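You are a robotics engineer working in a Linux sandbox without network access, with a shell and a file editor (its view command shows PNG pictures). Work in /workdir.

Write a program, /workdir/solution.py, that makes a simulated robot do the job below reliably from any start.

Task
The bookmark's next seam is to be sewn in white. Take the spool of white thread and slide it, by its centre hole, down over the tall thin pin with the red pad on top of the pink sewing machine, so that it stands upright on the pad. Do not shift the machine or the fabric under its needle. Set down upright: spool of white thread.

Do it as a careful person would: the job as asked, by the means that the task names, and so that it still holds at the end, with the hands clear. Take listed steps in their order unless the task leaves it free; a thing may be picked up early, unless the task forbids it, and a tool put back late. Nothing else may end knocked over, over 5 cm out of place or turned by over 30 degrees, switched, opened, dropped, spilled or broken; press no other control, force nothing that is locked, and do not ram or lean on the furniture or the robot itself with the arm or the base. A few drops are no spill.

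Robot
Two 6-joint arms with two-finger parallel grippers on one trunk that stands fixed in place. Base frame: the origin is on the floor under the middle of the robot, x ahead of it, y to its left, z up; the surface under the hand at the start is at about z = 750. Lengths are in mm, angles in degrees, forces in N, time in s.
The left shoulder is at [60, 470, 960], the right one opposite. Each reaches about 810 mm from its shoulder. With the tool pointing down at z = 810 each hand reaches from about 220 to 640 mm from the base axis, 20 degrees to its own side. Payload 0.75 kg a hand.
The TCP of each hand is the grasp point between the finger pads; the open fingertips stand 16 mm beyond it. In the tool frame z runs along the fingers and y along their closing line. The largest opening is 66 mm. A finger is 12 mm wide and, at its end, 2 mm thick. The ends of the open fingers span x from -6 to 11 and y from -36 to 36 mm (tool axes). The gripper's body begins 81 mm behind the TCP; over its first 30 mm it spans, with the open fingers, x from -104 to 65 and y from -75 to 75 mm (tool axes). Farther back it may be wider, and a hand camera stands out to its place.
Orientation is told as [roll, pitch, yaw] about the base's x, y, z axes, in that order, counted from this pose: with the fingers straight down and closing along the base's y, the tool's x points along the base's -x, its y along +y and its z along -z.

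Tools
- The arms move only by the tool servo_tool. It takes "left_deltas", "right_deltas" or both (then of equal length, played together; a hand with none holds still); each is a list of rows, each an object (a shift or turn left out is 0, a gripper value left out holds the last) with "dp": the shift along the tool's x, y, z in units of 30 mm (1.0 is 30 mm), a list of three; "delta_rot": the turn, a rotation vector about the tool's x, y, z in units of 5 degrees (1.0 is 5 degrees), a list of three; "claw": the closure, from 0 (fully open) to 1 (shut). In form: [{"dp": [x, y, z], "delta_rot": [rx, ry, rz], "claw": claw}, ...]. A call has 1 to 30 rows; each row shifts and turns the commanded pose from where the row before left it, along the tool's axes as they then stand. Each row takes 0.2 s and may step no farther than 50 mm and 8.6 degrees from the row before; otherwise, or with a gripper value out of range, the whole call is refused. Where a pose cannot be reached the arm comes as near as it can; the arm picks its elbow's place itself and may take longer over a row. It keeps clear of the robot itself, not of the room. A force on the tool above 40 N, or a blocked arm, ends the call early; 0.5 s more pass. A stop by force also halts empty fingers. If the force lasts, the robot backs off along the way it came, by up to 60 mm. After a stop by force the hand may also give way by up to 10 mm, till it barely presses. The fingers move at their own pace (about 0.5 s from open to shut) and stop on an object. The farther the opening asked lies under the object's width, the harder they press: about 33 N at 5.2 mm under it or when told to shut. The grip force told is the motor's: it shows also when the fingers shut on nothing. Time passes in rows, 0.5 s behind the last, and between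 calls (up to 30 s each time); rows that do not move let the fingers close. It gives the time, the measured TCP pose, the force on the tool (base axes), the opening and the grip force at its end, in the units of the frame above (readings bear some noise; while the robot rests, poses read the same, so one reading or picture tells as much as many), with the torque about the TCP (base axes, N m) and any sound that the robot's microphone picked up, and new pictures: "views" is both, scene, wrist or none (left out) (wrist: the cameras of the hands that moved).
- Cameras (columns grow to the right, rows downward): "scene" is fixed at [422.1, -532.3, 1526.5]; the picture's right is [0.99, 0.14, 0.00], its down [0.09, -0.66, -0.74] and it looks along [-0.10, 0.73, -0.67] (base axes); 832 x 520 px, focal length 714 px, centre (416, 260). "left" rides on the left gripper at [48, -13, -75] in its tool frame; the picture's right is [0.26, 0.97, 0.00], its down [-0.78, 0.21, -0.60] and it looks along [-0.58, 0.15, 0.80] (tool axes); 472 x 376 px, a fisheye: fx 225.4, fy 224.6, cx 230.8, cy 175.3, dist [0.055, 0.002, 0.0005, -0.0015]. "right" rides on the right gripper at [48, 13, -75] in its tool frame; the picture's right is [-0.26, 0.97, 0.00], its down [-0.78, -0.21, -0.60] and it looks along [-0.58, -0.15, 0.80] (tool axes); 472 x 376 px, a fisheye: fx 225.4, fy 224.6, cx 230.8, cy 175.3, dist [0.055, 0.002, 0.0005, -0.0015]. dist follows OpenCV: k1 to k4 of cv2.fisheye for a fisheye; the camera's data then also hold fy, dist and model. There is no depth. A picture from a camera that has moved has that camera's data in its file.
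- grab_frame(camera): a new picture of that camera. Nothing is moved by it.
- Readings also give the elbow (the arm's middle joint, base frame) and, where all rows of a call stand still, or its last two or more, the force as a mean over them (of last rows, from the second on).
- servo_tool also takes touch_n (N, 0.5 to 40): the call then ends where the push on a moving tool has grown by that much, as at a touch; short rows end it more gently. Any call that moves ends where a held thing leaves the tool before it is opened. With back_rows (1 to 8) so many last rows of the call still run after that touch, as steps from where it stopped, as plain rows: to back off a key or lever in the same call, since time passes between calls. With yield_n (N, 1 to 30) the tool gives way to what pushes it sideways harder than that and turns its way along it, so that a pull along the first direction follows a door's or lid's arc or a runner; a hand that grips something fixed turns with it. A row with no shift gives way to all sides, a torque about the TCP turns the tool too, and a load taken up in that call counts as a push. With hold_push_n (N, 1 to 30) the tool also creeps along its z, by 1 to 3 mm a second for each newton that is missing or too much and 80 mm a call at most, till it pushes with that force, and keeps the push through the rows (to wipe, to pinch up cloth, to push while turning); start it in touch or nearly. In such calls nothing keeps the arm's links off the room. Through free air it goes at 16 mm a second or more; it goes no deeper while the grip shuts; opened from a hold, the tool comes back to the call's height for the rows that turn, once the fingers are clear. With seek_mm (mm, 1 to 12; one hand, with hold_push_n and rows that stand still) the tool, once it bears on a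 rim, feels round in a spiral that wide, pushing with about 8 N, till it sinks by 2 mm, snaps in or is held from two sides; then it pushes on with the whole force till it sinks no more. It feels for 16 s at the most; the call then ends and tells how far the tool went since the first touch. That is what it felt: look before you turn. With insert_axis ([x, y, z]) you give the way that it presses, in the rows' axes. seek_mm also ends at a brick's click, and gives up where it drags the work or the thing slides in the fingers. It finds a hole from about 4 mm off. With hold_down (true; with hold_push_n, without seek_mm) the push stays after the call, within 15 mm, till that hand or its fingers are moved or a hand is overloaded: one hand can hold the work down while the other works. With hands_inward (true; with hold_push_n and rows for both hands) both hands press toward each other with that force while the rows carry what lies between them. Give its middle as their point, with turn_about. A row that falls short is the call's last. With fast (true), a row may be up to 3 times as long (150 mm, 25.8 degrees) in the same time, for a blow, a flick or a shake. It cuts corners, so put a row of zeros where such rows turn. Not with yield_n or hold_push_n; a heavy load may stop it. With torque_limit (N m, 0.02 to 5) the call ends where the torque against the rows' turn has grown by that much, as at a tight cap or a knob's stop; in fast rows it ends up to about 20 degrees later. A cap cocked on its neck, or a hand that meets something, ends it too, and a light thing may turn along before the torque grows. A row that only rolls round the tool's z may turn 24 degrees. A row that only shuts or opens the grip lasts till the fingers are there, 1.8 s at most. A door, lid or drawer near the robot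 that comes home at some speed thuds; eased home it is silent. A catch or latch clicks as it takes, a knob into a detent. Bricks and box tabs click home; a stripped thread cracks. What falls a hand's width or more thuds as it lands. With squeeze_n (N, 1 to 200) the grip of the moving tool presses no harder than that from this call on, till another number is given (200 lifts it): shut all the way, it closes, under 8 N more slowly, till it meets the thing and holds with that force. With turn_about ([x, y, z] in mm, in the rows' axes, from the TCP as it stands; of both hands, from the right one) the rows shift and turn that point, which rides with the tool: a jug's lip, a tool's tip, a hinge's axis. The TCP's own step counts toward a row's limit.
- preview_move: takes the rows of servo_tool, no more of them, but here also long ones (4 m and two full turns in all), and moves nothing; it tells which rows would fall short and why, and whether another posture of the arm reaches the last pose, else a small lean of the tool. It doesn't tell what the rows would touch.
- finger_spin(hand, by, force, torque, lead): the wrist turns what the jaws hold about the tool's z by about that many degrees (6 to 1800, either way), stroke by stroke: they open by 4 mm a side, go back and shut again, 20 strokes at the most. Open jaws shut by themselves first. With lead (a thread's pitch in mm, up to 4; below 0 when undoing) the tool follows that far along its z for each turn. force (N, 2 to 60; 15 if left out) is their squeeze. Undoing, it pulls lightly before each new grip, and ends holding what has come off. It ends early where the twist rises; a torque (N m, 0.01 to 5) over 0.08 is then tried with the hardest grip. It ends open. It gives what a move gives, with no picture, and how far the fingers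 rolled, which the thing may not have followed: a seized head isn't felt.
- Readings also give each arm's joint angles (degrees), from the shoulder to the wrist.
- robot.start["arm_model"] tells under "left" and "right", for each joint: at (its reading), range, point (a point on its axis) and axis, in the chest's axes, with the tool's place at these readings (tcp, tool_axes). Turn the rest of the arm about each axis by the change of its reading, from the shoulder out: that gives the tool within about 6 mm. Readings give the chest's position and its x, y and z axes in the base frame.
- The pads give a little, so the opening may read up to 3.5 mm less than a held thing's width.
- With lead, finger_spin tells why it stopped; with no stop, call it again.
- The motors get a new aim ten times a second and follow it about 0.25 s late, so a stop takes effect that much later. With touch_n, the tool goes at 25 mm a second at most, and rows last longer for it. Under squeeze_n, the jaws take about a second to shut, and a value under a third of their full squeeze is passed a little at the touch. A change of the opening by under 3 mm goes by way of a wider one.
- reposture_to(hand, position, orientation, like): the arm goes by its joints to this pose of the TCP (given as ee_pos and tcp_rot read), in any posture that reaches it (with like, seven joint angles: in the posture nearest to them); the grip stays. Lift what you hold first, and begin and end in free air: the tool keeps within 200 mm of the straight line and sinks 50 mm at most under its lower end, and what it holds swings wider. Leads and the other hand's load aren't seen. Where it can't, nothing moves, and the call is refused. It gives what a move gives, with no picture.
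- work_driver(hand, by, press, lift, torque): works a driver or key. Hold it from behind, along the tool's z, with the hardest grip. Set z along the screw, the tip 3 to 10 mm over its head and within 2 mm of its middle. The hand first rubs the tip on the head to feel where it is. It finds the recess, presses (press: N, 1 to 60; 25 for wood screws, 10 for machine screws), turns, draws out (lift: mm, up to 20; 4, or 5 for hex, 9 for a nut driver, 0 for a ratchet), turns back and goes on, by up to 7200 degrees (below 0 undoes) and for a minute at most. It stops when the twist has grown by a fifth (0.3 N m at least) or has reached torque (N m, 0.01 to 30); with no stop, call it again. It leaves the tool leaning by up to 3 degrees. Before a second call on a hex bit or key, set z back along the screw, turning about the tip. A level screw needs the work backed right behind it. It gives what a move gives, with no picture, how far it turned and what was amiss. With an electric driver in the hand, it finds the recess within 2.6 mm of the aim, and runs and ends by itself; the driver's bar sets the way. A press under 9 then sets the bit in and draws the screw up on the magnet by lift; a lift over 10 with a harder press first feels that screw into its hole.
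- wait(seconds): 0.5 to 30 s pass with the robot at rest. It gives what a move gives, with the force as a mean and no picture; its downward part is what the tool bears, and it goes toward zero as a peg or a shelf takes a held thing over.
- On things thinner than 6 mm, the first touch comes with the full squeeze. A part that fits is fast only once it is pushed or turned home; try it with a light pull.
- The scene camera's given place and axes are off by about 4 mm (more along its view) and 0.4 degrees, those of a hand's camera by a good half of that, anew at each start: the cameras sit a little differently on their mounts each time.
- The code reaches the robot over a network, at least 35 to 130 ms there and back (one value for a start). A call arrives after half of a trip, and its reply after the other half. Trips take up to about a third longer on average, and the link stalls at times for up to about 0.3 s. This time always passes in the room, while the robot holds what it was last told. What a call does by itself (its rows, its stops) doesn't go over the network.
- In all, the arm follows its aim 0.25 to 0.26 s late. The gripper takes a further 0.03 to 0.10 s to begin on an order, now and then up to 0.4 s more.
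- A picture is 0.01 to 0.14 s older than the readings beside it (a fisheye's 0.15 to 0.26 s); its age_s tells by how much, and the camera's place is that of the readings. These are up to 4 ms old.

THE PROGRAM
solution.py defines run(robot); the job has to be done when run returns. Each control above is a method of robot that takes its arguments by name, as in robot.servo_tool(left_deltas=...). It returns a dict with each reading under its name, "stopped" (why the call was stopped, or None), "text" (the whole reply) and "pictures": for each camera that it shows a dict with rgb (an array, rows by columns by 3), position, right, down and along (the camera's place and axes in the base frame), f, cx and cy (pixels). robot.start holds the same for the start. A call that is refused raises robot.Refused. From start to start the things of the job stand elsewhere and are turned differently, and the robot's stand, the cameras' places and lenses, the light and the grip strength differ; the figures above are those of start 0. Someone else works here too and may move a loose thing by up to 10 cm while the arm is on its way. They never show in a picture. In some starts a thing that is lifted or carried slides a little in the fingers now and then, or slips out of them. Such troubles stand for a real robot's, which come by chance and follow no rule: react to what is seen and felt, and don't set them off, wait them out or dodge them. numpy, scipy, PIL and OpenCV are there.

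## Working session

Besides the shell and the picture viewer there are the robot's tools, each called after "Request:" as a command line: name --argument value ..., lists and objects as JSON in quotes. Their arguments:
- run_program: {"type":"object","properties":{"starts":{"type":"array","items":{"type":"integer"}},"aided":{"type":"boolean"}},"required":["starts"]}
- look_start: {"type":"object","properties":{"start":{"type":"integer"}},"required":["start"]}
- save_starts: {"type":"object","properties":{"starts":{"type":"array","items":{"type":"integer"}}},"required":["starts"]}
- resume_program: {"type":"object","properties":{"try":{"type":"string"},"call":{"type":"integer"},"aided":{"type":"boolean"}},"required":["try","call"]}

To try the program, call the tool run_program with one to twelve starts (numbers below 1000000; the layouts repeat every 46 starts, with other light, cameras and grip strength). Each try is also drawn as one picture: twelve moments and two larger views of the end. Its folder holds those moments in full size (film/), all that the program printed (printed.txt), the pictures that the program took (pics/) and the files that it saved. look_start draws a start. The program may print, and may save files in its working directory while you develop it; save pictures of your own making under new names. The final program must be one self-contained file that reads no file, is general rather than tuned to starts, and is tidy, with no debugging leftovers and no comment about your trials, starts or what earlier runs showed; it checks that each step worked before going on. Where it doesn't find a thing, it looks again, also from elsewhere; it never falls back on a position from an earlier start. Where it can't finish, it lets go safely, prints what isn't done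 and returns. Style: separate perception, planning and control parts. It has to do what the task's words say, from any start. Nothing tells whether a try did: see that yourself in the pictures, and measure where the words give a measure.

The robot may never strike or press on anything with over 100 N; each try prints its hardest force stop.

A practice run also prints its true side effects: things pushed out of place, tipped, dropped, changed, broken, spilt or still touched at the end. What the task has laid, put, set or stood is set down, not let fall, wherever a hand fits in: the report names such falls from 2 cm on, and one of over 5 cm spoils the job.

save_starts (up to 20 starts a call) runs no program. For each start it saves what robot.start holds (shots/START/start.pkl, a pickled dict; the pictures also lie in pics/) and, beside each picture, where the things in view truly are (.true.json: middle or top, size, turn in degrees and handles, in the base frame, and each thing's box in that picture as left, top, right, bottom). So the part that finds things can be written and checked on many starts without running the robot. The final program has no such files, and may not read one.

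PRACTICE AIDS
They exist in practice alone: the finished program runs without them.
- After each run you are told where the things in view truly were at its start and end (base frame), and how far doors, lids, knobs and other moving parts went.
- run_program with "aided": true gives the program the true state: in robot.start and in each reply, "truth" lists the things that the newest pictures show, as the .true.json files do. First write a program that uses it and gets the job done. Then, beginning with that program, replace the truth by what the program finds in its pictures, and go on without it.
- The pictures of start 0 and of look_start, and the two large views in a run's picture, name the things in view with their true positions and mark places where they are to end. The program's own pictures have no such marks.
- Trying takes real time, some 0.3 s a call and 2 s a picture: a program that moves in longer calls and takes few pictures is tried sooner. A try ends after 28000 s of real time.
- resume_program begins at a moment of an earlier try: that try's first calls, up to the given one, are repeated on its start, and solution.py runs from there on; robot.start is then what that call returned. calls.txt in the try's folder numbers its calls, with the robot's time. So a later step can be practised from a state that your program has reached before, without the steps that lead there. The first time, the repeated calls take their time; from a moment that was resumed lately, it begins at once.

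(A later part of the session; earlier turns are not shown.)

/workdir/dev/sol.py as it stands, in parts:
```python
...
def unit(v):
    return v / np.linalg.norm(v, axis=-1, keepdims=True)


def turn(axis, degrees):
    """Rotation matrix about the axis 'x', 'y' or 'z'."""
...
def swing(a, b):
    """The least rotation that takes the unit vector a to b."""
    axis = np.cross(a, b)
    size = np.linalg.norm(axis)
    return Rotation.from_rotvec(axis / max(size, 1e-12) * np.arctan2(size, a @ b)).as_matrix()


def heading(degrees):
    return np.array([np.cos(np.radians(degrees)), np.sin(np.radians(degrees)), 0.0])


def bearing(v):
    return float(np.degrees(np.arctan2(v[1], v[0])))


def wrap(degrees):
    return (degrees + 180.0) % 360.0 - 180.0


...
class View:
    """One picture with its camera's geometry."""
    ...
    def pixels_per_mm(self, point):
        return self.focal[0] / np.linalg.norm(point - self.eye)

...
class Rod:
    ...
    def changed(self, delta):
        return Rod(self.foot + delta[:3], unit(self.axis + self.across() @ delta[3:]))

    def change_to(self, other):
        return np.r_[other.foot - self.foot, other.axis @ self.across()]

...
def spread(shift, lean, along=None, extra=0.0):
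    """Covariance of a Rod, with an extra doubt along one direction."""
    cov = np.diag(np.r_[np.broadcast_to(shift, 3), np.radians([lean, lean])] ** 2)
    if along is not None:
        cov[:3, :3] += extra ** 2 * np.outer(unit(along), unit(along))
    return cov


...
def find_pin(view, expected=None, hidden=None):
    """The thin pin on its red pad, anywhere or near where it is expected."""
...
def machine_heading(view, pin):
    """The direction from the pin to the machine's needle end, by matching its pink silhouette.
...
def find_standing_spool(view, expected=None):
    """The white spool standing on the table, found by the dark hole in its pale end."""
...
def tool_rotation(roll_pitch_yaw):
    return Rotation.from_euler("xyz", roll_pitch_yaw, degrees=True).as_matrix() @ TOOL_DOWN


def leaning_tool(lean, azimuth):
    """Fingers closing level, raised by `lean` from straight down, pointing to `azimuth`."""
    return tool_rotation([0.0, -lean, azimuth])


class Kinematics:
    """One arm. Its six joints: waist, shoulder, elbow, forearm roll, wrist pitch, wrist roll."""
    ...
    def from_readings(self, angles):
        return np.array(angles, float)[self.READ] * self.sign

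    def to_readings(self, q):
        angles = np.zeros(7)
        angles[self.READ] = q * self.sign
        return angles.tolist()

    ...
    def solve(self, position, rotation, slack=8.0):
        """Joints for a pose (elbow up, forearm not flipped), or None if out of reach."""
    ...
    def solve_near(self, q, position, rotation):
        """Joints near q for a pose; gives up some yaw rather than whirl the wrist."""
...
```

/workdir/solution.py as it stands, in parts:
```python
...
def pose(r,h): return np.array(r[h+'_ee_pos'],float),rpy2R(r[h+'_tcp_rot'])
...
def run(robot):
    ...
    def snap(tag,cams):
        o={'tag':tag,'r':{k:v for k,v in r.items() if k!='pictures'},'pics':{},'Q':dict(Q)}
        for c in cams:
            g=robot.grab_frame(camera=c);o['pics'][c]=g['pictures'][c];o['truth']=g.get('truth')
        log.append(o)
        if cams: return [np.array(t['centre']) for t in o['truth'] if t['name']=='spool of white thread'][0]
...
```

```bash
cd /workdir; cat > src/2b_gauge.py <<'E'
# ----------------------------------------------------------------------------
# Perception: where the held spool is from the pin's tip, from several cameras
# ----------------------------------------------------------------------------

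def behind(spool, eye):
    """A test for points that the spool hides from the eye."""
    def hidden(points):
        along = points[..., None, :] + np.arange(0, 70, 2.0)[:, None] * unit(eye - points)[..., None, :]
        height = (along - spool.foot) @ spool.axis
        radius = np.linalg.norm(along - spool.foot - height[..., None] * spool.axis, axis=-1)
        return ((height > -1.0) & (height < SPOOL_HEIGHT + 1.0) & (radius < FLANGE_RADIUS + 1.0)).any(-1)
    return hidden


def from_tip(pin, spool):
    """The spool's pose with the pin's tip as origin and the pin as the vertical."""
    level = swing(pin.axis, UP)
    return Rod(level @ (spool.foot - pin.at(PIN_LENGTH)), level @ spool.axis)


def beside_tip(pin, offset):
    """The inverse of from_tip."""
    lean = swing(UP, pin.axis)
    return Rod(pin.at(PIN_LENGTH) + lean @ offset.foot, lean @ offset.axis)


def sight_doubt(view, rod, depth, lean):
    """Covariance for what one camera tells badly: distance, and lean along its line of sight."""
    sight = rod.at(20.0) - view.eye
    cov = spread(0.15 / view.pixels_per_mm(rod.foot), 0.25, sight, depth * np.linalg.norm(sight))
    level = unit(sight[:2])
    about_middle = np.r_[-20.0 * level, 0.0, level]
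    return cov + np.radians(lean) ** 2 * np.outer(about_middle, about_middle)


def offset_seen(view, pin, spool):
    """from_tip, with the covariance that the two fits leave."""
    offset = from_tip(pin, spool)
    offset.cov = sight_doubt(view, spool, 0.015, 1.5)
    for rod, moved in ((pin, lambda r: from_tip(r, spool)), (spool, lambda r: from_tip(pin, r))):
        slope = np.array([offset.change_to(moved(rod.changed(d))) for d in 1e-4 * np.eye(5)]).T / 1e-4
        offset.cov = offset.cov + slope @ rod.cov @ slope.T
    return offset


def merge(a, b):
    gain = a.cov @ np.linalg.inv(a.cov + b.cov)
    merged = a.changed(gain @ a.change_to(b))
    merged.cov = a.cov - gain @ a.cov
    return merged


def mismatch(a, b):
    gap = a.change_to(b)
    return float(gap @ np.linalg.solve(a.cov + b.cov, gap))


def carried(rod, before, after):
    """A rod that rides with a camera, moved from one of its views to another."""
    rotation = after.axes.T @ before.axes
    return Rod(after.eye + rotation @ (rod.foot - before.eye), rotation @ rod.axis, rod.cov, rod.quality)


def track(view, outline_of, guess, doubts, hidden=None, good=0.45):
    """Fit near the guess, with ever wider doubts until the outline fits well."""
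    best = None
    for doubt in doubts:
        rod = fit(view, outline_of, Rod(guess.foot, guess.axis, doubt), hidden)
        if best is None or rod.quality > best.quality + 0.03:
            best = rod
        if best.quality > good:
            break
    return best


class HeldSpool:
    """Follows the spool between the fingers in that hand's camera."""

    def __init__(self, view, spool):
        self.view, self.rod = view, spool

    def update(self, view):
        guess = carried(self.rod, self.view, view)
        self.rod = track(view, spool_outline, guess, [spread(1.0, 1.5), spread([3.0, 3.0, 6.0], 6.0)],
                         good=max(self.rod.quality - 0.08, 0.4))
        self.view, self.slid = view, guess.change_to(self.rod)
        return self.rod


class PinGauge:
    """Measures the spool against the pin in each camera and merges the results."""

    def __init__(self, held, expected):
        self.held, self.expected = held, expected
        self.pins = {}

    def _pin(self, name, view, spool, drift):
        hidden = behind(spool, view.eye) if spool is not None else None
        known = self.pins.get(name)
        pin = None
        if known is not None:
            doubts = [known.cov + spread(drift, 0.4 * drift), spread(2.5, 1.5)]
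            pin = track(view, pin_outline, known, doubts, hidden, good=0.45)
        if pin is None or pin.quality < 0.3:
            pin = find_pin(view, self.expected, hidden)
        if pin is not None:
            self.pins[name] = pin
        return pin

    def measure(self, hand_view, other_views):
        """The spool's pose from the pin's tip, or None."""
        spool = self.held.update(hand_view)
        pin = self._pin("hand", hand_view, spool, 1.0)
        if pin is None or spool.quality < 0.25:
            return None
        offset = offset_seen(hand_view, pin, spool)
        note("  hand", offset, pin=pin, spool=spool, view=hand_view)  #DBG
        for name, view in other_views.items():
            known = self.pins.get(name)
            pin = self._pin(name, view, known and beside_tip(known, offset), 0.15)
            if pin is None:
                continue
            guess = beside_tip(pin, offset)
            guess.cov = 2.0 * offset.cov + sight_doubt(view, guess, 0.015, 1.5) + spread(0.5, 0.5)
            spool = fit(view, spool_outline, guess)
            seen = offset_seen(view, pin, spool)
            note("  " + name, seen, pin=pin, spool=spool, view=view, chi=mismatch(offset, seen))  #DBG
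            if spool.quality > 0.25 and mismatch(offset, seen) < 40.0:
                offset = merge(offset, seen)
        note("fused", offset)  #DBG
        return offset


E
cat > src/4_plan.py <<'E'
# ----------------------------------------------------------------------------
# Planning: grasps, the watching hand's place and routes
# ----------------------------------------------------------------------------

GRIP_HEIGHT = 26.0          # of the TCP above the spool's foot
CARRY_Z = TABLE_Z + PAD_ABOVE_TABLE + PIN_LENGTH + GRIP_HEIGHT + 45.0
LOOK_BACK = 115.0           # from where the hand first looks at the spool, along the fingers
PLATFORM = (np.array([-260.0, -615.0, 765.0]), np.array([176.0, 615.0, 836.0]))
MACHINE = (np.array([-105.0, -52.0, -219.0]), np.array([135.0, 68.0, 0.0]))
MACHINE_POSTS = (np.array([-48.0, -6.0, 0.0]), np.array([6.0, 6.0, PIN_LENGTH]))


def box_distance(points, box):
    return np.linalg.norm(np.maximum(np.maximum(box[0] - points, points - box[1]), 0.0), axis=-1)


def ball_gap(a, b):
    return float((np.linalg.norm(a[0][:, None] - b[0], axis=-1) - a[1][:, None] - b[1]).min())


@dataclass
class Room:
    """What the arms must keep clear of."""
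    pad: np.ndarray
    heading: float

    def clearance(self, balls):
        centres, radii = balls
        local = (centres - self.pad) @ turn("z", self.heading)
        distance = np.min([box_distance(centres, PLATFORM), box_distance(local, MACHINE),
                           box_distance(local, MACHINE_POSTS), centres[:, 2] - TABLE_Z + 15.0], axis=0)
        return float((distance - radii).min())


def parked(kin):
    """Drawn back on its own side, well above the table."""
    azimuth = -20.0 * np.sign(kin.shoulder[1])
    return kin.solve(kin.shoulder + 290.0 * heading(azimuth) + 160.0 * UP, leaning_tool(20.0, azimuth))


def facing(kin, point):
    return bearing(point - kin.shoulder)


def over_pin(kin, room, lean, height, back=0.0):
    azimuth = facing(kin, room.pad)
    return kin.solve(room.pad + height * UP - back * heading(azimuth), leaning_tool(lean, azimuth))


@dataclass
class Grasp:
    hand: str
    lean: float
    azimuth: float
    opening: float
    cost: float

    def rotation(self):
        return leaning_tool(self.lean, self.azimuth)

    def position(self, spool, back=0.0):
        return spool.at(GRIP_HEIGHT) - back * self.rotation()[:, 2] + 0.15 * back * UP


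def grasp_cost(kin, room, grasp, spool):
    """How awkward a grasp is; infinite where it is out of reach or too near to something."""
    places = [grasp.position(spool, back) for back in (0.0, 60.0, LOOK_BACK)] + [grasp.position(spool) + 60 * UP]
    gaps = []
    for place in places:
        q = kin.solve(place, grasp.rotation(), slack=14.0)
        if q is None:
            return np.inf
        gaps.append(room.clearance(kin.balls(q, grasp.opening)))
    if min(gaps) < 10.0:
        return np.inf
    wrist = places[0] - kin.hand * grasp.rotation()[:, 2]
    return (abs(wrap(grasp.azimuth - facing(kin, wrist))) / 25.0 + max(24.0 - min(gaps), 0.0) / 4.0
            + max(np.linalg.norm(wrist - kin.shoulder) - 560.0, 0.0) / 30.0 + (FULL_OPENING - grasp.opening) / 20.0)


def plan_grasp(kins, room, spool):
    """The best side grasp with which the same hand also reaches over the pin, or None."""
    options = []
    for hand, kin in kins.items():
        for lean in (45.0, 50.0, 55.0):
            q = over_pin(kin, room, lean, PIN_LENGTH + GRIP_HEIGHT + 25.0)
            if q is None:
                continue
            stretch = max(65.0 - q[1 + 1], 0.0) / 10.0 + abs(lean - 50.0) / 8.0
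            for swerve in np.arange(-90.0, 91.0, 10.0):
                for opening in (FULL_OPENING, 48.0):
                    grasp = Grasp(hand, lean, facing(kin, spool.foot) + swerve, opening, 0.0)
                    grasp.cost = stretch + grasp_cost(kin, room, grasp, spool)
                    options.append(grasp)
    best = min(options, key=lambda g: g.cost, default=None)
    return best if best is not None and np.isfinite(best.cost) else None


def plan_watch(kin, room, holder, lean):
    """Joints at which the free hand's camera sees the pin from near, clear of the holding arm."""
    heights = (GRIP_HEIGHT, GRIP_HEIGHT + PIN_LENGTH + 25.0)
    busy = [holder.balls(q, 40.0) for h in heights for back in (0.0, 50.0)
            if (q := over_pin(holder, room, lean, h, back)) is not None]
    for back in np.arange(55.0, 260.0, 8.0):
        for watch_lean in (52.0, 58.0, 64.0):
            rise = 0.17 * back + 0.9 * (watch_lean - 52.0) + 50.0
            q = over_pin(kin, room, watch_lean, rise, back)
            if q is None:
                continue
            balls = kin.balls(q)
            if room.clearance(balls) > 22.0 and all(ball_gap(balls, b) > 22.0 for b in busy):
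                return q
    return None


def raised(kin, q):
    """The same hand at carrying height, drawn in as far as that needs."""
    position, rotation = kin.pose(q)
    inward = -heading(q[0])
    for draw in (0.0, 40.0, 80.0, 120.0, 180.0):
        place = np.r_[position[:2], max(position[2], CARRY_Z)] + draw * inward
        if kin.solve(place, rotation) is not None:
            for part in (0.25, 0.5, 0.75, 1.0):
                q = kin.solve_near(q, position + part * (place - position), rotation)
            return q
    return parked(kin)


def plan_route(kin, room, start, goal, other, opening):
    """Joint waypoints from start to goal that keep best clear of the room and the other arm."""
    def clearance(q):
        balls = kin.balls(q, opening)
        return min(room.clearance(balls), ball_gap(balls, other))

    def worst(route):
        return min(clearance(a + t * (b - a)) for a, b in zip([start] + route, route)
                   for t in np.linspace(0, 1, 3 + int(np.abs(b - a).max() / 3)))

    enough = min(30.0, clearance(start) - 3.0, clearance(goal) - 3.0)
    if worst([goal]) >= enough:
        return [goal]
    up, down = raised(kin, start), raised(kin, goal)
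    routes = [[up, goal], [down, goal], [up, down, goal], [up, parked(kin), goal], [up, parked(kin), down, goal]]
    return max(routes, key=lambda route: min(worst(route), enough))


E
cat > src/5_arm.py <<'E'
# ----------------------------------------------------------------------------
# Control: one arm
# ----------------------------------------------------------------------------

class Stopped(Exception):
    """A move ended early."""


class Arm:
    """Moves an arm joint by joint, allowing for each joint's friction."""

    def __init__(self, robot, name):
        self.robot, self.name = robot, name
        self.kin = Kinematics(name, robot.start)
        # A joint's reading less its aim, after it has turned forward (row 0) and back (row 1).
        self.lag = np.array([[-0.15, 0.3, -0.3, -0.4, -0.2, -0.3], [0.15, 2.5, 0.9, 0.4, 0.6, 0.3]])
        self._read(robot.start)
        self.aim = self.joints.copy()

    def _read(self, reply):
        self.joints = self.kin.from_readings(reply[self.name + "_joint angles"])
        self.position = np.array(reply[self.name + "_ee_pos"], float)
        self.rotation = tool_rotation(reply[self.name + "_tcp_rot"])
        self.opening = reply[self.name + "_gripper_width"]

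    def _finish(self, reply):
        self._read(reply)
        note("arm", None, arm=self, reply=reply)  #DBG
        if reply["stopped"]:
            self.aim = self.joints.copy()
            raise Stopped(reply["stopped"])

    def _servo(self, rows, **options):
        for first in range(0, len(rows), 30):
            self._finish(self.robot.servo_tool(**{self.name + "_deltas": rows[first:first + 30]}, **options))

    def balls(self):
        return self.kin.balls(self.joints, self.opening)

    def view(self):
        return View(self.robot.grab_frame(camera=self.name)["pictures"][self.name])

    def reposture(self, q):
        """Go to these joints by an absolute order, after which the aim is known exactly."""
        position, rotation = self.kin.pose(q)
        angles = Rotation.from_matrix(rotation @ TOOL_DOWN).as_euler("xyz", degrees=True)
        try:
            reply = self.robot.reposture_to(hand=self.name, position=position.tolist(),
                                            orientation=angles.tolist(), like=self.kin.to_readings(q))
        except self.robot.Refused:
            return self.follow([q])
        self.aim = q.copy()
        self._finish(reply)

    def follow(self, aims, step=22.0):
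        """Lead the aim through joint waypoints, about `step` mm a row."""
        rows = []
        position, rotation = self.kin.pose(self.aim)
        for a, b in zip([self.aim] + aims, aims):
            way = [self.kin.pose(a + t * (b - a)) for t in np.linspace(0, 1, 9)]
            length = max(np.linalg.norm(p1 - p0) for (p0, _), (p1, _) in zip(way, way[1:])) * 8
            spin = max(Rotation.from_matrix(r0.T @ r1).magnitude() for (_, r0), (_, r1) in zip(way, way[1:])) * 8
            count = int(max(length / step, np.degrees(spin) / 7.0, np.abs(b - a).max() / 9.0)) + 1
            for t in np.arange(1, count + 1) / count:
                p, r = self.kin.pose(a + t * (b - a))
                rows.append({"dp": (rotation.T @ (p - position) / 30.0).tolist(),
                             "delta_rot": (Rotation.from_matrix(rotation.T @ r).as_rotvec(degrees=True) / 5.0).tolist()})
                position, rotation = p, r
        self.aim = aims[-1].copy()
        self._servo(rows + [{}])

    def _aim_for(self, start, aim, q):
        change = q - start
        return np.where(np.abs(change) < 0.06, aim, q - np.where(change > 0, self.lag[0], self.lag[1]))

    def go(self, route, step=22.0):
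        """Bring the joints' readings through the waypoints, and learn the friction's lag from it."""
        aims, start, aim = [], self.joints, self.aim
        for q in route:
            aim = self._aim_for(start, aim, q)
            aims.append(aim)
            before, start = start, q
        self.follow(aims, step)
        moved = self.joints - before
        for j in np.nonzero(np.abs(moved) > 0.35)[0]:
            row = int(moved[j] < 0)
            self.lag[row, j] += 0.6 * np.clip(self.joints[j] - self.aim[j] - self.lag[row, j], -0.6, 0.6)

    def reach(self, position, rotation, step=12.0):
        """A short, nearly straight move of the TCP."""
        start = self.kin.pose(self.joints)[0]
        count = int(np.linalg.norm(position - start) / 30.0) + 1
        route, q = [], self.joints
        for part in np.arange(1, count + 1) / count:
            q = self.kin.solve_near(q, start + part * (position - start), rotation)
            route.append(q)
        self.go(route, step)

    def open(self, width=FULL_OPENING):
        self._servo([{"claw": 1.0 - width / FULL_OPENING}, {}])

    def shut(self, force):
        self._servo([{"claw": 1.0}, {}, {}], squeeze_n=force)


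E
cat > src/6_job.py <<'E'
# ----------------------------------------------------------------------------
# Control: the job
# ----------------------------------------------------------------------------

SQUEEZE = 15.0


class GiveUp(Exception):
    """The job can't be finished."""


class Job:
    def __init__(self, robot):
        self.robot = robot
        self.arms = {name: Arm(robot, name) for name in ("left", "right")}
        self.room = None

    def scene(self):
        return View(self.robot.grab_frame(camera="scene")["pictures"]["scene"])

    def other(self, arm):
        return next(a for a in self.arms.values() if a is not arm)

    def travel(self, arm, goal, step=22.0):
        arm.go(plan_route(arm.kin, self.room, arm.joints, goal, self.other(arm).balls(), arm.opening), step)

    def survey(self):
        first = View(self.robot.start["pictures"]["scene"])
        for arm in self.arms.values():
            arm.reposture(parked(arm.kin))
        for view in (self.scene(), first):
            pin = find_pin(view)
            if pin is not None:
                self.room = Room(pin.foot, machine_heading(view, pin))
                return find_standing_spool(view) or find_standing_spool(first)
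        raise GiveUp("the spool pin was not found")

    def pick(self, grasp, spool):
        """Close in on the spool by sight and grip it; gives a HeldSpool, or None if it is not there."""
        arm = self.arms[grasp.hand]
        arm.open(grasp.opening)
        self.travel(arm, arm.kin.solve(grasp.position(spool, LOOK_BACK), grasp.rotation()))
        view = arm.view()
        spool = find_standing_spool(view, spool.foot)
        note("look", spool, spool=spool, view=view)  #DBG
        if spool is None:
            return None
        for back in (70.0, 35.0, 0.0, 0.0, 0.0):
            miss = grasp.position(spool) - arm.position
            if np.linalg.norm(miss) < 2.5:
                break
            arm.reach(grasp.position(spool, back), grasp.rotation())
            view = arm.view()
            sight = spool.foot - view.eye
            spool = track(view, spool_outline, spool, [spread(2.0, 2.0, sight, 3.0), spread(5.0, 3.0, sight, 6.0)])
            note("near", spool, spool=spool, view=view, miss=grasp.position(spool) - arm.position)  #DBG
            if spool.quality < 0.35:
                return None
        arm.shut(SQUEEZE)
        held = HeldSpool(view, spool)
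        arm.reach(arm.position + 40.0 * UP, arm.rotation)
        view = arm.view()
        held.update(view)
        note("held", held.rod, spool=held.rod, view=view, slid=held.slid)  #DBG
        return held

    def fetch(self):
        spool = self.survey()
        for _ in range(4):
            grasp = plan_grasp({n: a.kin for n, a in self.arms.items()}, self.room, spool)
            note("grasp", spool, grasp=grasp)  #DBG
            held = self.pick(grasp, spool)
            if held is not None:
                return grasp, held
            arm = self.arms[grasp.hand]
            arm.reach(arm.position + 60 * UP - 30 * arm.rotation[:, 2], arm.rotation)
            self.travel(arm, parked(arm.kin))
            spool = find_standing_spool(self.scene())

    def shift_spool(self, arm, held, offset, height, step=8.0):
        """Move the spool upright to that height over the pin's tip."""
        jacobian = arm.kin.jacobian(arm.joints, held.rod.foot)
        wanted = np.r_[height * UP - offset.foot, np.degrees(np.cross(offset.axis, UP))[:2], 0.0]
        weights = np.array([1, 1, 1, 1, 1, 0.1])
        arm.go([arm.joints + np.linalg.solve(jacobian.T * weights ** 2 @ jacobian + 1e-3 * np.eye(6),
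                                             jacobian.T * weights ** 2 @ wanted)], step)

    def bring(self, grasp, held):
        arm = self.arms[grasp.hand]
        watcher = self.other(arm)
        self.travel(arm, over_pin(arm.kin, self.room, grasp.lean, PIN_LENGTH + GRIP_HEIGHT + 22.0, 45.0))
        self.travel(watcher, plan_watch(watcher.kin, self.room, arm.kin, grasp.lean))
        gauge = PinGauge(held, self.room.pad)
        measure = lambda: gauge.measure(arm.view(), {"watch": watcher.view(), "scene": self.scene()})
        for height in (12.0, 8.0, 8.0):
            self.shift_spool(arm, held, measure(), height)
        return arm, gauge, measure


E
cat > dev/tail.py <<'E'
import pickle as _pk, sys as _sys, time as _time
np.set_printoptions(suppress=True,precision=2,linewidth=220)
_LOG=[];_OUT=open('out.txt','w',buffering=1);_T=[0,0];_TRUTH=[None]
def note(tag,rod,**k):
    s=f'[{_T[1]}|{_T[0]:.0f}] {tag}'
    if tag=='arm':
        a=k['arm'];r=k['reply']
        s+=f" {a.name} p{a.position} q{a.joints} err{a.joints-a.aim} F{r[a.name+'_wrist_force']} w{a.opening} {r['stopped'] or ''}"
        k={}
    if rod is not None:
        s+=f' {rod.foot} lean{np.degrees(rod.axis[:2])}'
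        if rod.cov is not None: s+=f' sd{np.sqrt(np.diag(rod.cov))*[1,1,1,57,57]}'
    for n,v in k.items():
        if isinstance(v,Rod): s+=f' {n}.q={v.quality:.2f}'
        elif isinstance(v,float): s+=f' {n}={v:.2f}'
        elif n!='view': s+=f' {n}={v}'
    if tag in('fused','held','near','look') and _TRUTH[0]: s+=f' TRUE {_TRUTH[0]}'
    _OUT.write(s+'\n')
    d=lambda r:None if r is None else (r.foot,r.axis,r.cov,r.quality)
    _LOG.append({'tag':tag,'call':_T[1],'rod':d(rod),'truth':_TRUTH[0],'pic':getattr(k.get('view'),'_pic',None),**{n:d(k[n]) for n in('pin','spool') if n in k}})
_vi=View.__init__
def _vinit(self,p): _vi(self,p);self._pic=p
View.__init__=_vinit
class _Proxy:
    def __init__(s,r): s._r=r;s.start=r.start;s.Refused=r.Refused;s.rec=[('start',{},r.start)]
    def __getattr__(s,n):
        def f(**k):
            try: r=getattr(s._r,n)(**k)
            except s.Refused as e: _OUT.write(f'REFUSED {n} {e}\n');s.rec.append((n,k,str(e)));_T[1]+=1;raise
            _T[0]=r.get('t',_T[0]);_T[1]+=1;s.rec.append((n,k,r))
            for t in r.get('truth') or []:
                if t['name']=='spool of white thread': _TRUTH[0]=(t['centre'],t['tilt'])
            return r
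        return f
_run=run
def run(robot):
    p=_Proxy(robot);t0=_time.time()
    try: _run(p)
    finally:
        _pk.dump({'log':_LOG,'rec':p.rec},open('log.pkl','wb'));_OUT.write(f'real {_time.time()-t0:.0f}s cpu {_time.process_time():.0f}s\n')
E
cat > dev/e4.py <<'E'
def run(robot):
    job=Job(robot)
    grasp,held=job.fetch()
    arm,gauge,measure=job.bring(grasp,held)
    o=measure()
    job.shift_spool(arm,held,o,12.0)
    for j,st,n in ((0,.04,14),(3,.1,18),(5,.15,10),(4,-.1,18),(2,-.12,18),(1,-.2,20)):
        for sg in (1,-1):
            for i in range(n):
                q=arm.aim.copy();q[j]+=sg*st;arm.follow([q])
                if i%4==1 and j in (0,3,4): gauge.measure(arm.view(),{})
E
cat src/*.py dev/e4.py dev/tail.py > solution.py; ls src
```

```text
0_head.py
1_fit.py
2_find.py
2b_gauge.py
3_kin.py
4_plan.py
5_arm.py
6_job.py
```

Request:
run_program --starts '[9]' --aided true

```text
start 9: the program ran to its end; ended at 268 s after 266 calls; force stops 0; side effects: spool white is still touched; picture: runs/007_start9/film.png
truly, at the start (base frame, mm): spool of white thread middle [317.0, -69.0, 771.0], turned 102.0 degrees; spool pin top [522.0, 60.0, 969.0], turned -90.0 degrees; thread tension knob middle [466.0, 100.0, 924.0], turned to 135.0 degrees (shut 0.0, open 270.0); spindle cap middle [467.0, 51.0, 925.0], turned -90.0 degrees; top thread bobbin middle [475.0, 51.0, 924.0], turned -90.0 degrees; sewing light button middle [485.0, 8.0, 930.0], slid to -0.0 (shut 0.0, open 2.0); bobbin winder spindle middle [522.0, 18.0, 974.0], turned to -0.0 degrees (shut 0.0, open 360.0); handwheel middle [516.0, -43.0, 908.0], turned to -0.0 degrees (shut 0.0, open 360.0); start and stop button middle [471.0, 0.0, 854.0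], slid to -0.0 (shut 0.0, open 2.0); sewing machine middle [514.0, 79.0, 879.0], turned -90.0 degrees; bobbin cover middle [484.0, 130.0, 802.0], slid to 0.0 (shut 0.0, open 34.0); lint brush middle [441.0, -116.0, 754.0], turned -82.0 degrees; presser foot lever middle [558.0, 127.0, 859.0], turned to -0.0 degrees (shut 0.0, open 75.0); presser foot middle [525.0, 129.0, 820.0], slid to 0.5 (shut 0.0, open 7.0); dotted fabric piece middle [511.0, 164.0, 802.0], its own corners [[467.0, 205.0, 795.0], [467.0, 123.0, 804.0], [555.0, 123.0, 804.0], [554.0, 204.0, 790.0]], 96% lying open; floral fabric piece middle [512.0, 165.0, 800.0], its own corners [[468.0, 204.0, 788.0], [468.0, 124.0, 803.0], [556.0, 124.0, 803.0], [556.0, 205.0, 789.0]], 98% lying open
truly, at the end (base frame, mm): spool of white thread middle [523.0, 61.0, 1041.0], turned 121.0 degrees; spool pin top [522.0, 60.0, 969.0], turned -90.0 degrees; bobbin winder spindle middle [522.0, 18.0, 974.0], turned to -0.0 degrees (shut 0.0, open 360.0); sewing light button middle [485.0, 8.0, 930.0], slid to -0.0 (shut 0.0, open 2.0); spindle cap middle [467.0, 51.0, 925.0], turned -90.0 degrees; top thread bobbin middle [475.0, 51.0, 924.0], turned -90.0 degrees; speed switch middle [478.0, -1.0, 905.0], slid to 0.0 (shut 0.0, open 10.0); thread tension knob middle [466.0, 100.0, 924.0], turned to 135.0 degrees (shut 0.0, open 270.0); handwheel middle [516.0, -43.0, 908.0], turned to -0.0 degrees (shut 0.0, open 360.0); start and stop button middle [471.0, 0.0, 854.0], slid to -0.0 (shut 0.0, open 2.0); presser foot lever middle [558.0, 127.0, 859.0], turned to -0.0 degrees (shut 0.0, open 75.0); sewing machine middle [514.0, 79.0, 879.0], turned -90.0 degrees; presser foot middle [525.0, 129.0, 820.0],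 slid to 0.5 (shut 0.0, open 7.0); bobbin cover middle [484.0, 130.0, 802.0], slid to 0.0 (shut 0.0, open 34.0); lower bobbin middle [498.0, 134.0, 794.0], turned -90.0 degrees; dotted fabric piece middle [511.0, 164.0, 802.0], its own corners [[467.0, 205.0, 795.0], [467.0, 123.0, 804.0], [555.0, 123.0, 804.0], [554.0, 204.0, 790.0]], 96% lying open
truly, parts that move: thread tension knob turns from 0 (shut) to 270 (open) degrees: 135 at the start, 135 to 135 on the way, 135 at the end; sewing light button slides from 0 (shut) to 2 (open) mm: -0 at the start, -0 to -0 on the way, -0 at the end; bobbin winder spindle turns from 0 (shut) to 360 (open) degrees: -0 at the start, -0 to -0 on the way, -0 at the end; handwheel turns from 0 (shut) to 360 (open) degrees: -0 at the start, -0 to -0 on the way, -0 at the end; start and stop button slides from 0 (shut) to 2 (open) mm: -0 at the start, -0 to -0 on the way, -0 at the end; bobbin cover slides from 0 (shut) to 34 (open) mm: 0 at the start, 0 to 0 on the way, 0 at the end; presser foot lever turns from 0 (shut) to 75 (open) degrees: -0 at the start, -0 to -0 on the way, -0 at the end; presser foot slides from 0 (shut) to 7 (open) mm: 0.5 at the start, 0.5 to 0.5 on the way, 0.5 at the end
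```

```bash
cd /workdir; sed 's/  */ /g' runs/007_start9/out.txt | head -48 | cut -c1-210; tail -1 runs/007_start9/out.txt
```

```text
[1|2] arm left p[ 334.4 368.4 1114.3] q[-20.5 -23.9 105.2 0.3 80.3 -0.7] err[-0.5 1.32 -0.24 0.3 0.52 -0.7 ] F[9.6, -4.8, 9.4] w66.0 
[2|3] arm right p[ 334.8 -368.9 1114.1] q[ 20.1 -23.8 105.2 0.1 80.3 -0.1] err[ 0.1 1.43 -0.26 0.1 0.53 -0.1 ] F[10.1, 4.2, 9.4] w66.0 
[3|3] grasp [317.26 -70.2 749.94] lean[-0.22 0.04] sd[1.58 2.04 2.8 0.35 0.36] grasp=Grasp(hand='left', lean=50.0, azimuth=np.float64(-64.51775239081424), opening=66.0, cost=np.float64(0.0004280783327089921))
[4|6] arm left p[ 333.9 369.3 1113.2] q[-20.4 -24.1 105.5 0.3 80.2 -0.6] err[-0.4 1.12 0.06 0.3 0.42 -0.6 ] F[7.5, -3.3, 6.2] w66.0 
[5|11] arm left p[280.6 10.1 865.8] q[-64.3 20.3 118.7 1.2 -9.1 -1.2] err[ 0.38 0.44 -0.16 1.67 0.22 -1.56] F[1.9, -3.9, 6.8] w66.0 
[6|11] look [308.39 -75.71 748.7 ] lean[-1.09 -0.18] sd[0.43 0.83 0.59 0.48 0.67] spool.q=0.96 TRUE ([317.0, -69.0, 771.0], 0)
[7|14] arm left p[284.9 -27.8 831. ] q[-65.8 30. 110.3 -1.2 -10.3 0.9] err[ 0.23 0.35 0.81 0.48 0.49 -0.43] F[-4.1, 13.6, 6.6] w66.0 
[8|14] near [310.73 -80.09 766.7 ] lean[-2.79 -4.23] sd[1.86 3.1 0.8 1.03 0.84] spool.q=0.13 miss=[ 24.56 -54.21 -38.41] TRUE ([362.0, -41.0, 771.0], 0)
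[9|17] arm left p[273.9 -7.5 913.2] q[-65.9 15.8 113.7 1.6 0.5 -1.6] err[ 0.13 2.18 -0.48 3.28 0.49 -3.03] F[6.3, -14.5, -5.8] w66.0 
[10|22] arm left p[ 330. 369.6 1124.9] q[-20.1 -26.4 105.8 -0.4 79.1 0.2] err[-0.25 1.13 1.21 0.05 -0.52 -0.18] F[0.5, -1.4, -9.6] w66.0 
[11|22] grasp [362.5 -44.44 751.25] lean[0.07 0.34] sd[1.4 2.12 2.79 0.35 0.36] grasp=Grasp(hand='left', lean=50.0, azimuth=np.float64(-59.52689420723587), opening=66.0, cost=np.float64(0.0005478059808388025))
[12|24] arm left p[ 329.9 369.6 1125.6] q[-20.1 -26.5 105.7 -0.5 79.2 0.2] err[-0.25 1.03 1.11 -0.05 -0.42 -0.18] F[1.4, -0.6, -7.0] w66.0 
[13|30] arm left p[315. 31.1 869.2] q[-59.9 19.5 119.1 -0.7 -8.5 0.7] err[-0.14 0.1 -0.18 -0.47 0.61 0.35] F[0.9, -4.9, 5.7] w66.0 
[14|31] arm left p[314.6 31.1 868.5] q[-59.9 19.6 119.2 -0.2 -8.7 0.3] err[-0.14 0.2 -0.08 0.03 0.41 -0.05] F[1.5, -4.7, 5.6] w66.0 
[15|31] look [354.34 -48.67 748.74] lean[-0.95 -0.42] sd[0.52 0.82 0.6 0.53 0.65] spool.q=0.94 TRUE ([362.0, -41.0, 771.0], 0)
[16|33] arm left p[327.7 -3.7 831.7] q[-60.7 29.6 110.8 -2.8 -10.5 2.7] err[ 0.01 0.22 0.71 -0.4 0.74 0.65] F[-5.8, 12.4, 6.1] w66.0 
[17|33] near [354.87 -49.62 748.4 ] lean[-1.15 0.12] sd[0.34 0.47 0.34 0.43 0.51] spool.q=0.62 miss=[ 26.65 -45.87 -57.31] TRUE ([362.0, -41.0, 771.0], 0)
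[18|35] arm left p[341.5 -27.3 801.2] q[-60.7 37.4 103.7 -3.2 -11.2 2.5] err[ 0.01 0.58 0.68 0.59 0.36 -0.64] F[-6.5, 12.7, 6.9] w66.0 
[19|35] near [354.54 -49.43 748.56] lean[-1.32 0. ] sd[0.22 0.29 0.13 0.32 0.38] spool.q=0.70 miss=[ 12.44 -22.13 -26.65] TRUE ([362.0, -41.0, 771.0], 0)
[20|37] arm left p[354.3 -49.5 774.2] q[-60.7 44.3 96. -4.1 -10.4 3.4] err[ 0.01 0.54 0.75 -0.13 -0.38 0.06] F[-7.8, 15.6, 6.5] w66.0 
[21|37] near [354.99 -49.29 747.85] lean[-0.5 -0.79] sd[0.17 0.22 0.13 0.53 0.66] spool.q=0.58 miss=[ 0.46 -0.15 -0.35] TRUE ([362.0, -41.0, 771.0], 0)
[22|40] arm left p[352.9 -50.1 773.3] q[-60.8 44.4 95.8 -4.3 -9.8 3.8] err[-0.09 0.64 0.55 -0.33 0.22 0.46] F[-7.7, 13.5, 6.4] w23.9 
[23|42] arm left p[350.8 -48.2 804.6] q[-60.7 39.6 96.8 -0.1 -5.2 -0.1] err[ 0.01 2.77 -0.11 4.29 -0.19 -4.24] F[5.6, -13.8, -11.0] w23.9 
[24|42] held [352.66 -47.27 779.79] lean[-0.14 -1.58] sd[0.15 0.17 0.11 0.47 0.57] spool.q=0.68 slid=[ 1.65 0.69 1.17 -0. 0. ] TRUE ([359.0, -40.0, 802.0], 1)
[25|48] arm left p[ 488. 84.7 1054.7] q[-41.9 13.5 87. -0.5 29.5 -0.1] err[-0.26 2.4 0.06 0.17 0.17 -0. ] F[13.5, -12.2, 2.2] w23.9 
[26|53] arm right p[ 460.8 -14.9 1037.4] q[48.7 19.3 83. -0.4 25.5 0.2] err[-0.12 0.39 0.57 0. 0.64 -0.1 ] F[-10.1, -12.3, -1.5] w66.0 
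[29|53] hand [-31.03 29.97 25.64] lean[ 2.45 -0.88] sd[1.77 1.27 2.6 1.88 1.34] pin.q=0.71 spool.q=0.58
[29|53] watch [-28.29 38.57 23.07] lean[0.3 2.77] sd[2.43 3.07 0.81 1.71 2.07] pin.q=0.49 spool.q=0.43 chi=10.80
[29|53] scene [-34.41 41.3 17.52] lean[ 1.85 -0.12] sd[ 3.38 10.86 6.82 0.81 1.69] pin.q=0.77 spool.q=0.66 chi=11.35
[29|53] fused [-31.87 31.39 23.82] lean[1.06 1.08] sd[0.38 0.46 0.52 0.53 0.6 ] TRUE ([491.0, 91.0, 1052.0], 1)
[30|57] arm left p[ 517.4 55. 1038. ] q[-42.4 22.2 77.1 0.9 30.7 0.1] err[ 0.12 0.34 1.22 0.1 -0.41 -0.13] F[-15.9, 14.3, -6.5] w23.9 
[33|57] hand [-0.67 -0.88 7. ] lean[ 1.42 -2.93] sd[1.36 0.9 0.96 1.66 1.13] pin.q=0.62 spool.q=0.59
[33|57] watch [4.79 8.92 6.89] lean[-1. -1.14] sd[2.52 2.29 0.68 1.85 1.66] pin.q=0.46 spool.q=0.45 chi=21.65
[33|57] scene [-3.63 9.91 2.54] lean[ 0.93 -1.66] sd[ 2.9 10.33 7.02 0.75 1.69] pin.q=0.79 spool.q=0.62 chi=33.16
[33|57] fused [-2.34 0.77 8.33] lean[ 0.6 -1.64] sd[0.26 0.24 0.29 0.48 0.48] TRUE ([520.0, 61.0, 1036.0], 0)
[34|59] arm left p[ 520.9 55.1 1037.1] q[-42. 22.2 78.1 -0.3 28.2 0.2] err[-0.14 2.59 -0.23 -0.17 0.31 -0.02] F[16.4, -15.3, 3.3] w23.9 
[37|59] hand [ 3.24 -1.2 5.88] lean[ 1.3 -1.02] sd[1.33 0.88 0.75 1.59 1.08] pin.q=0.61 spool.q=0.61
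[37|59] watch [9.07 8.73 5.66] lean[-1.58 0.7 ] sd[2.49 2.23 0.65 1.81 1.58] pin.q=0.51 spool.q=0.48 chi=24.27
[37|59] scene [0.24 9.81 1.26] lean[0.53 0.11] sd[ 2.83 10.31 7. 0.74 1.69] pin.q=0.79 spool.q=0.64 chi=34.73
[37|59] fused [1.45 0.58 7.03] lean[0.08 0.59] sd[0.26 0.23 0.26 0.47 0.47] TRUE ([524.0, 62.0, 1035.0], 2)
[38|62] arm left p[ 518.4 54. 1038.7] q[-42.2 22.2 77.6 -0.6 29.2 1.5] err[ 0.13 2.59 0.84 -0.65 0.01 0.63] F[2.0, -1.0, -6.3] w23.9 
[41|62] hand [ 0.77 -2.52 7.28] lean[ 1.07 -1.9 ] sd[1.32 0.89 0.49 1.48 1.03] pin.q=0.60 spool.q=0.62
[41|62] watch [2.28 2.39 7.97] lean[-1.94 0.62] sd[2.36 2.11 0.54 1.74 1.54] pin.q=0.46 spool.q=0.30 chi=13.71
[41|62] scene [-1.01 5.51 5.31] lean[-0.22 -0.59] sd[ 2.86 10.25 6.94 0.74 1.69] pin.q=0.79 spool.q=0.61 chi=36.40
[41|62] fused [-0.57 -1.06 8.47] lean[-0.86 0.25] sd[0.25 0.22 0.22 0.44 0.43] TRUE ([522.0, 60.0, 1036.0], 1)
[42|64] arm left p[ 519. 54.2 1041.5] q[-42. 22.5 76.1 -0.9 31.5 1.1] err[-0.19 0.54 0.79 0.16 0.17 -0.16] F[-16.6, 13.9, -5.6] w23.9 
[43|65] arm left p[ 519.8 54.5 1041.9] q[-41.9 22.5 75.9 -1.1 31.7 1.3] err[-0.13 0.54 0.59 -0.04 0.37 0.04] F[-14.9, 12.2, -5.3] w23.9 
[44|66] arm left p[ 520.2 54.2 1042.3] q[-41.9 22.5 75.9 -1.1 31.5 1.4] err[-0.17 0.54 0.59 -0.04 0.17 0.14] F[-7.1, 4.7, -0.3] w23.9 
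real 318s cpu 23s
```

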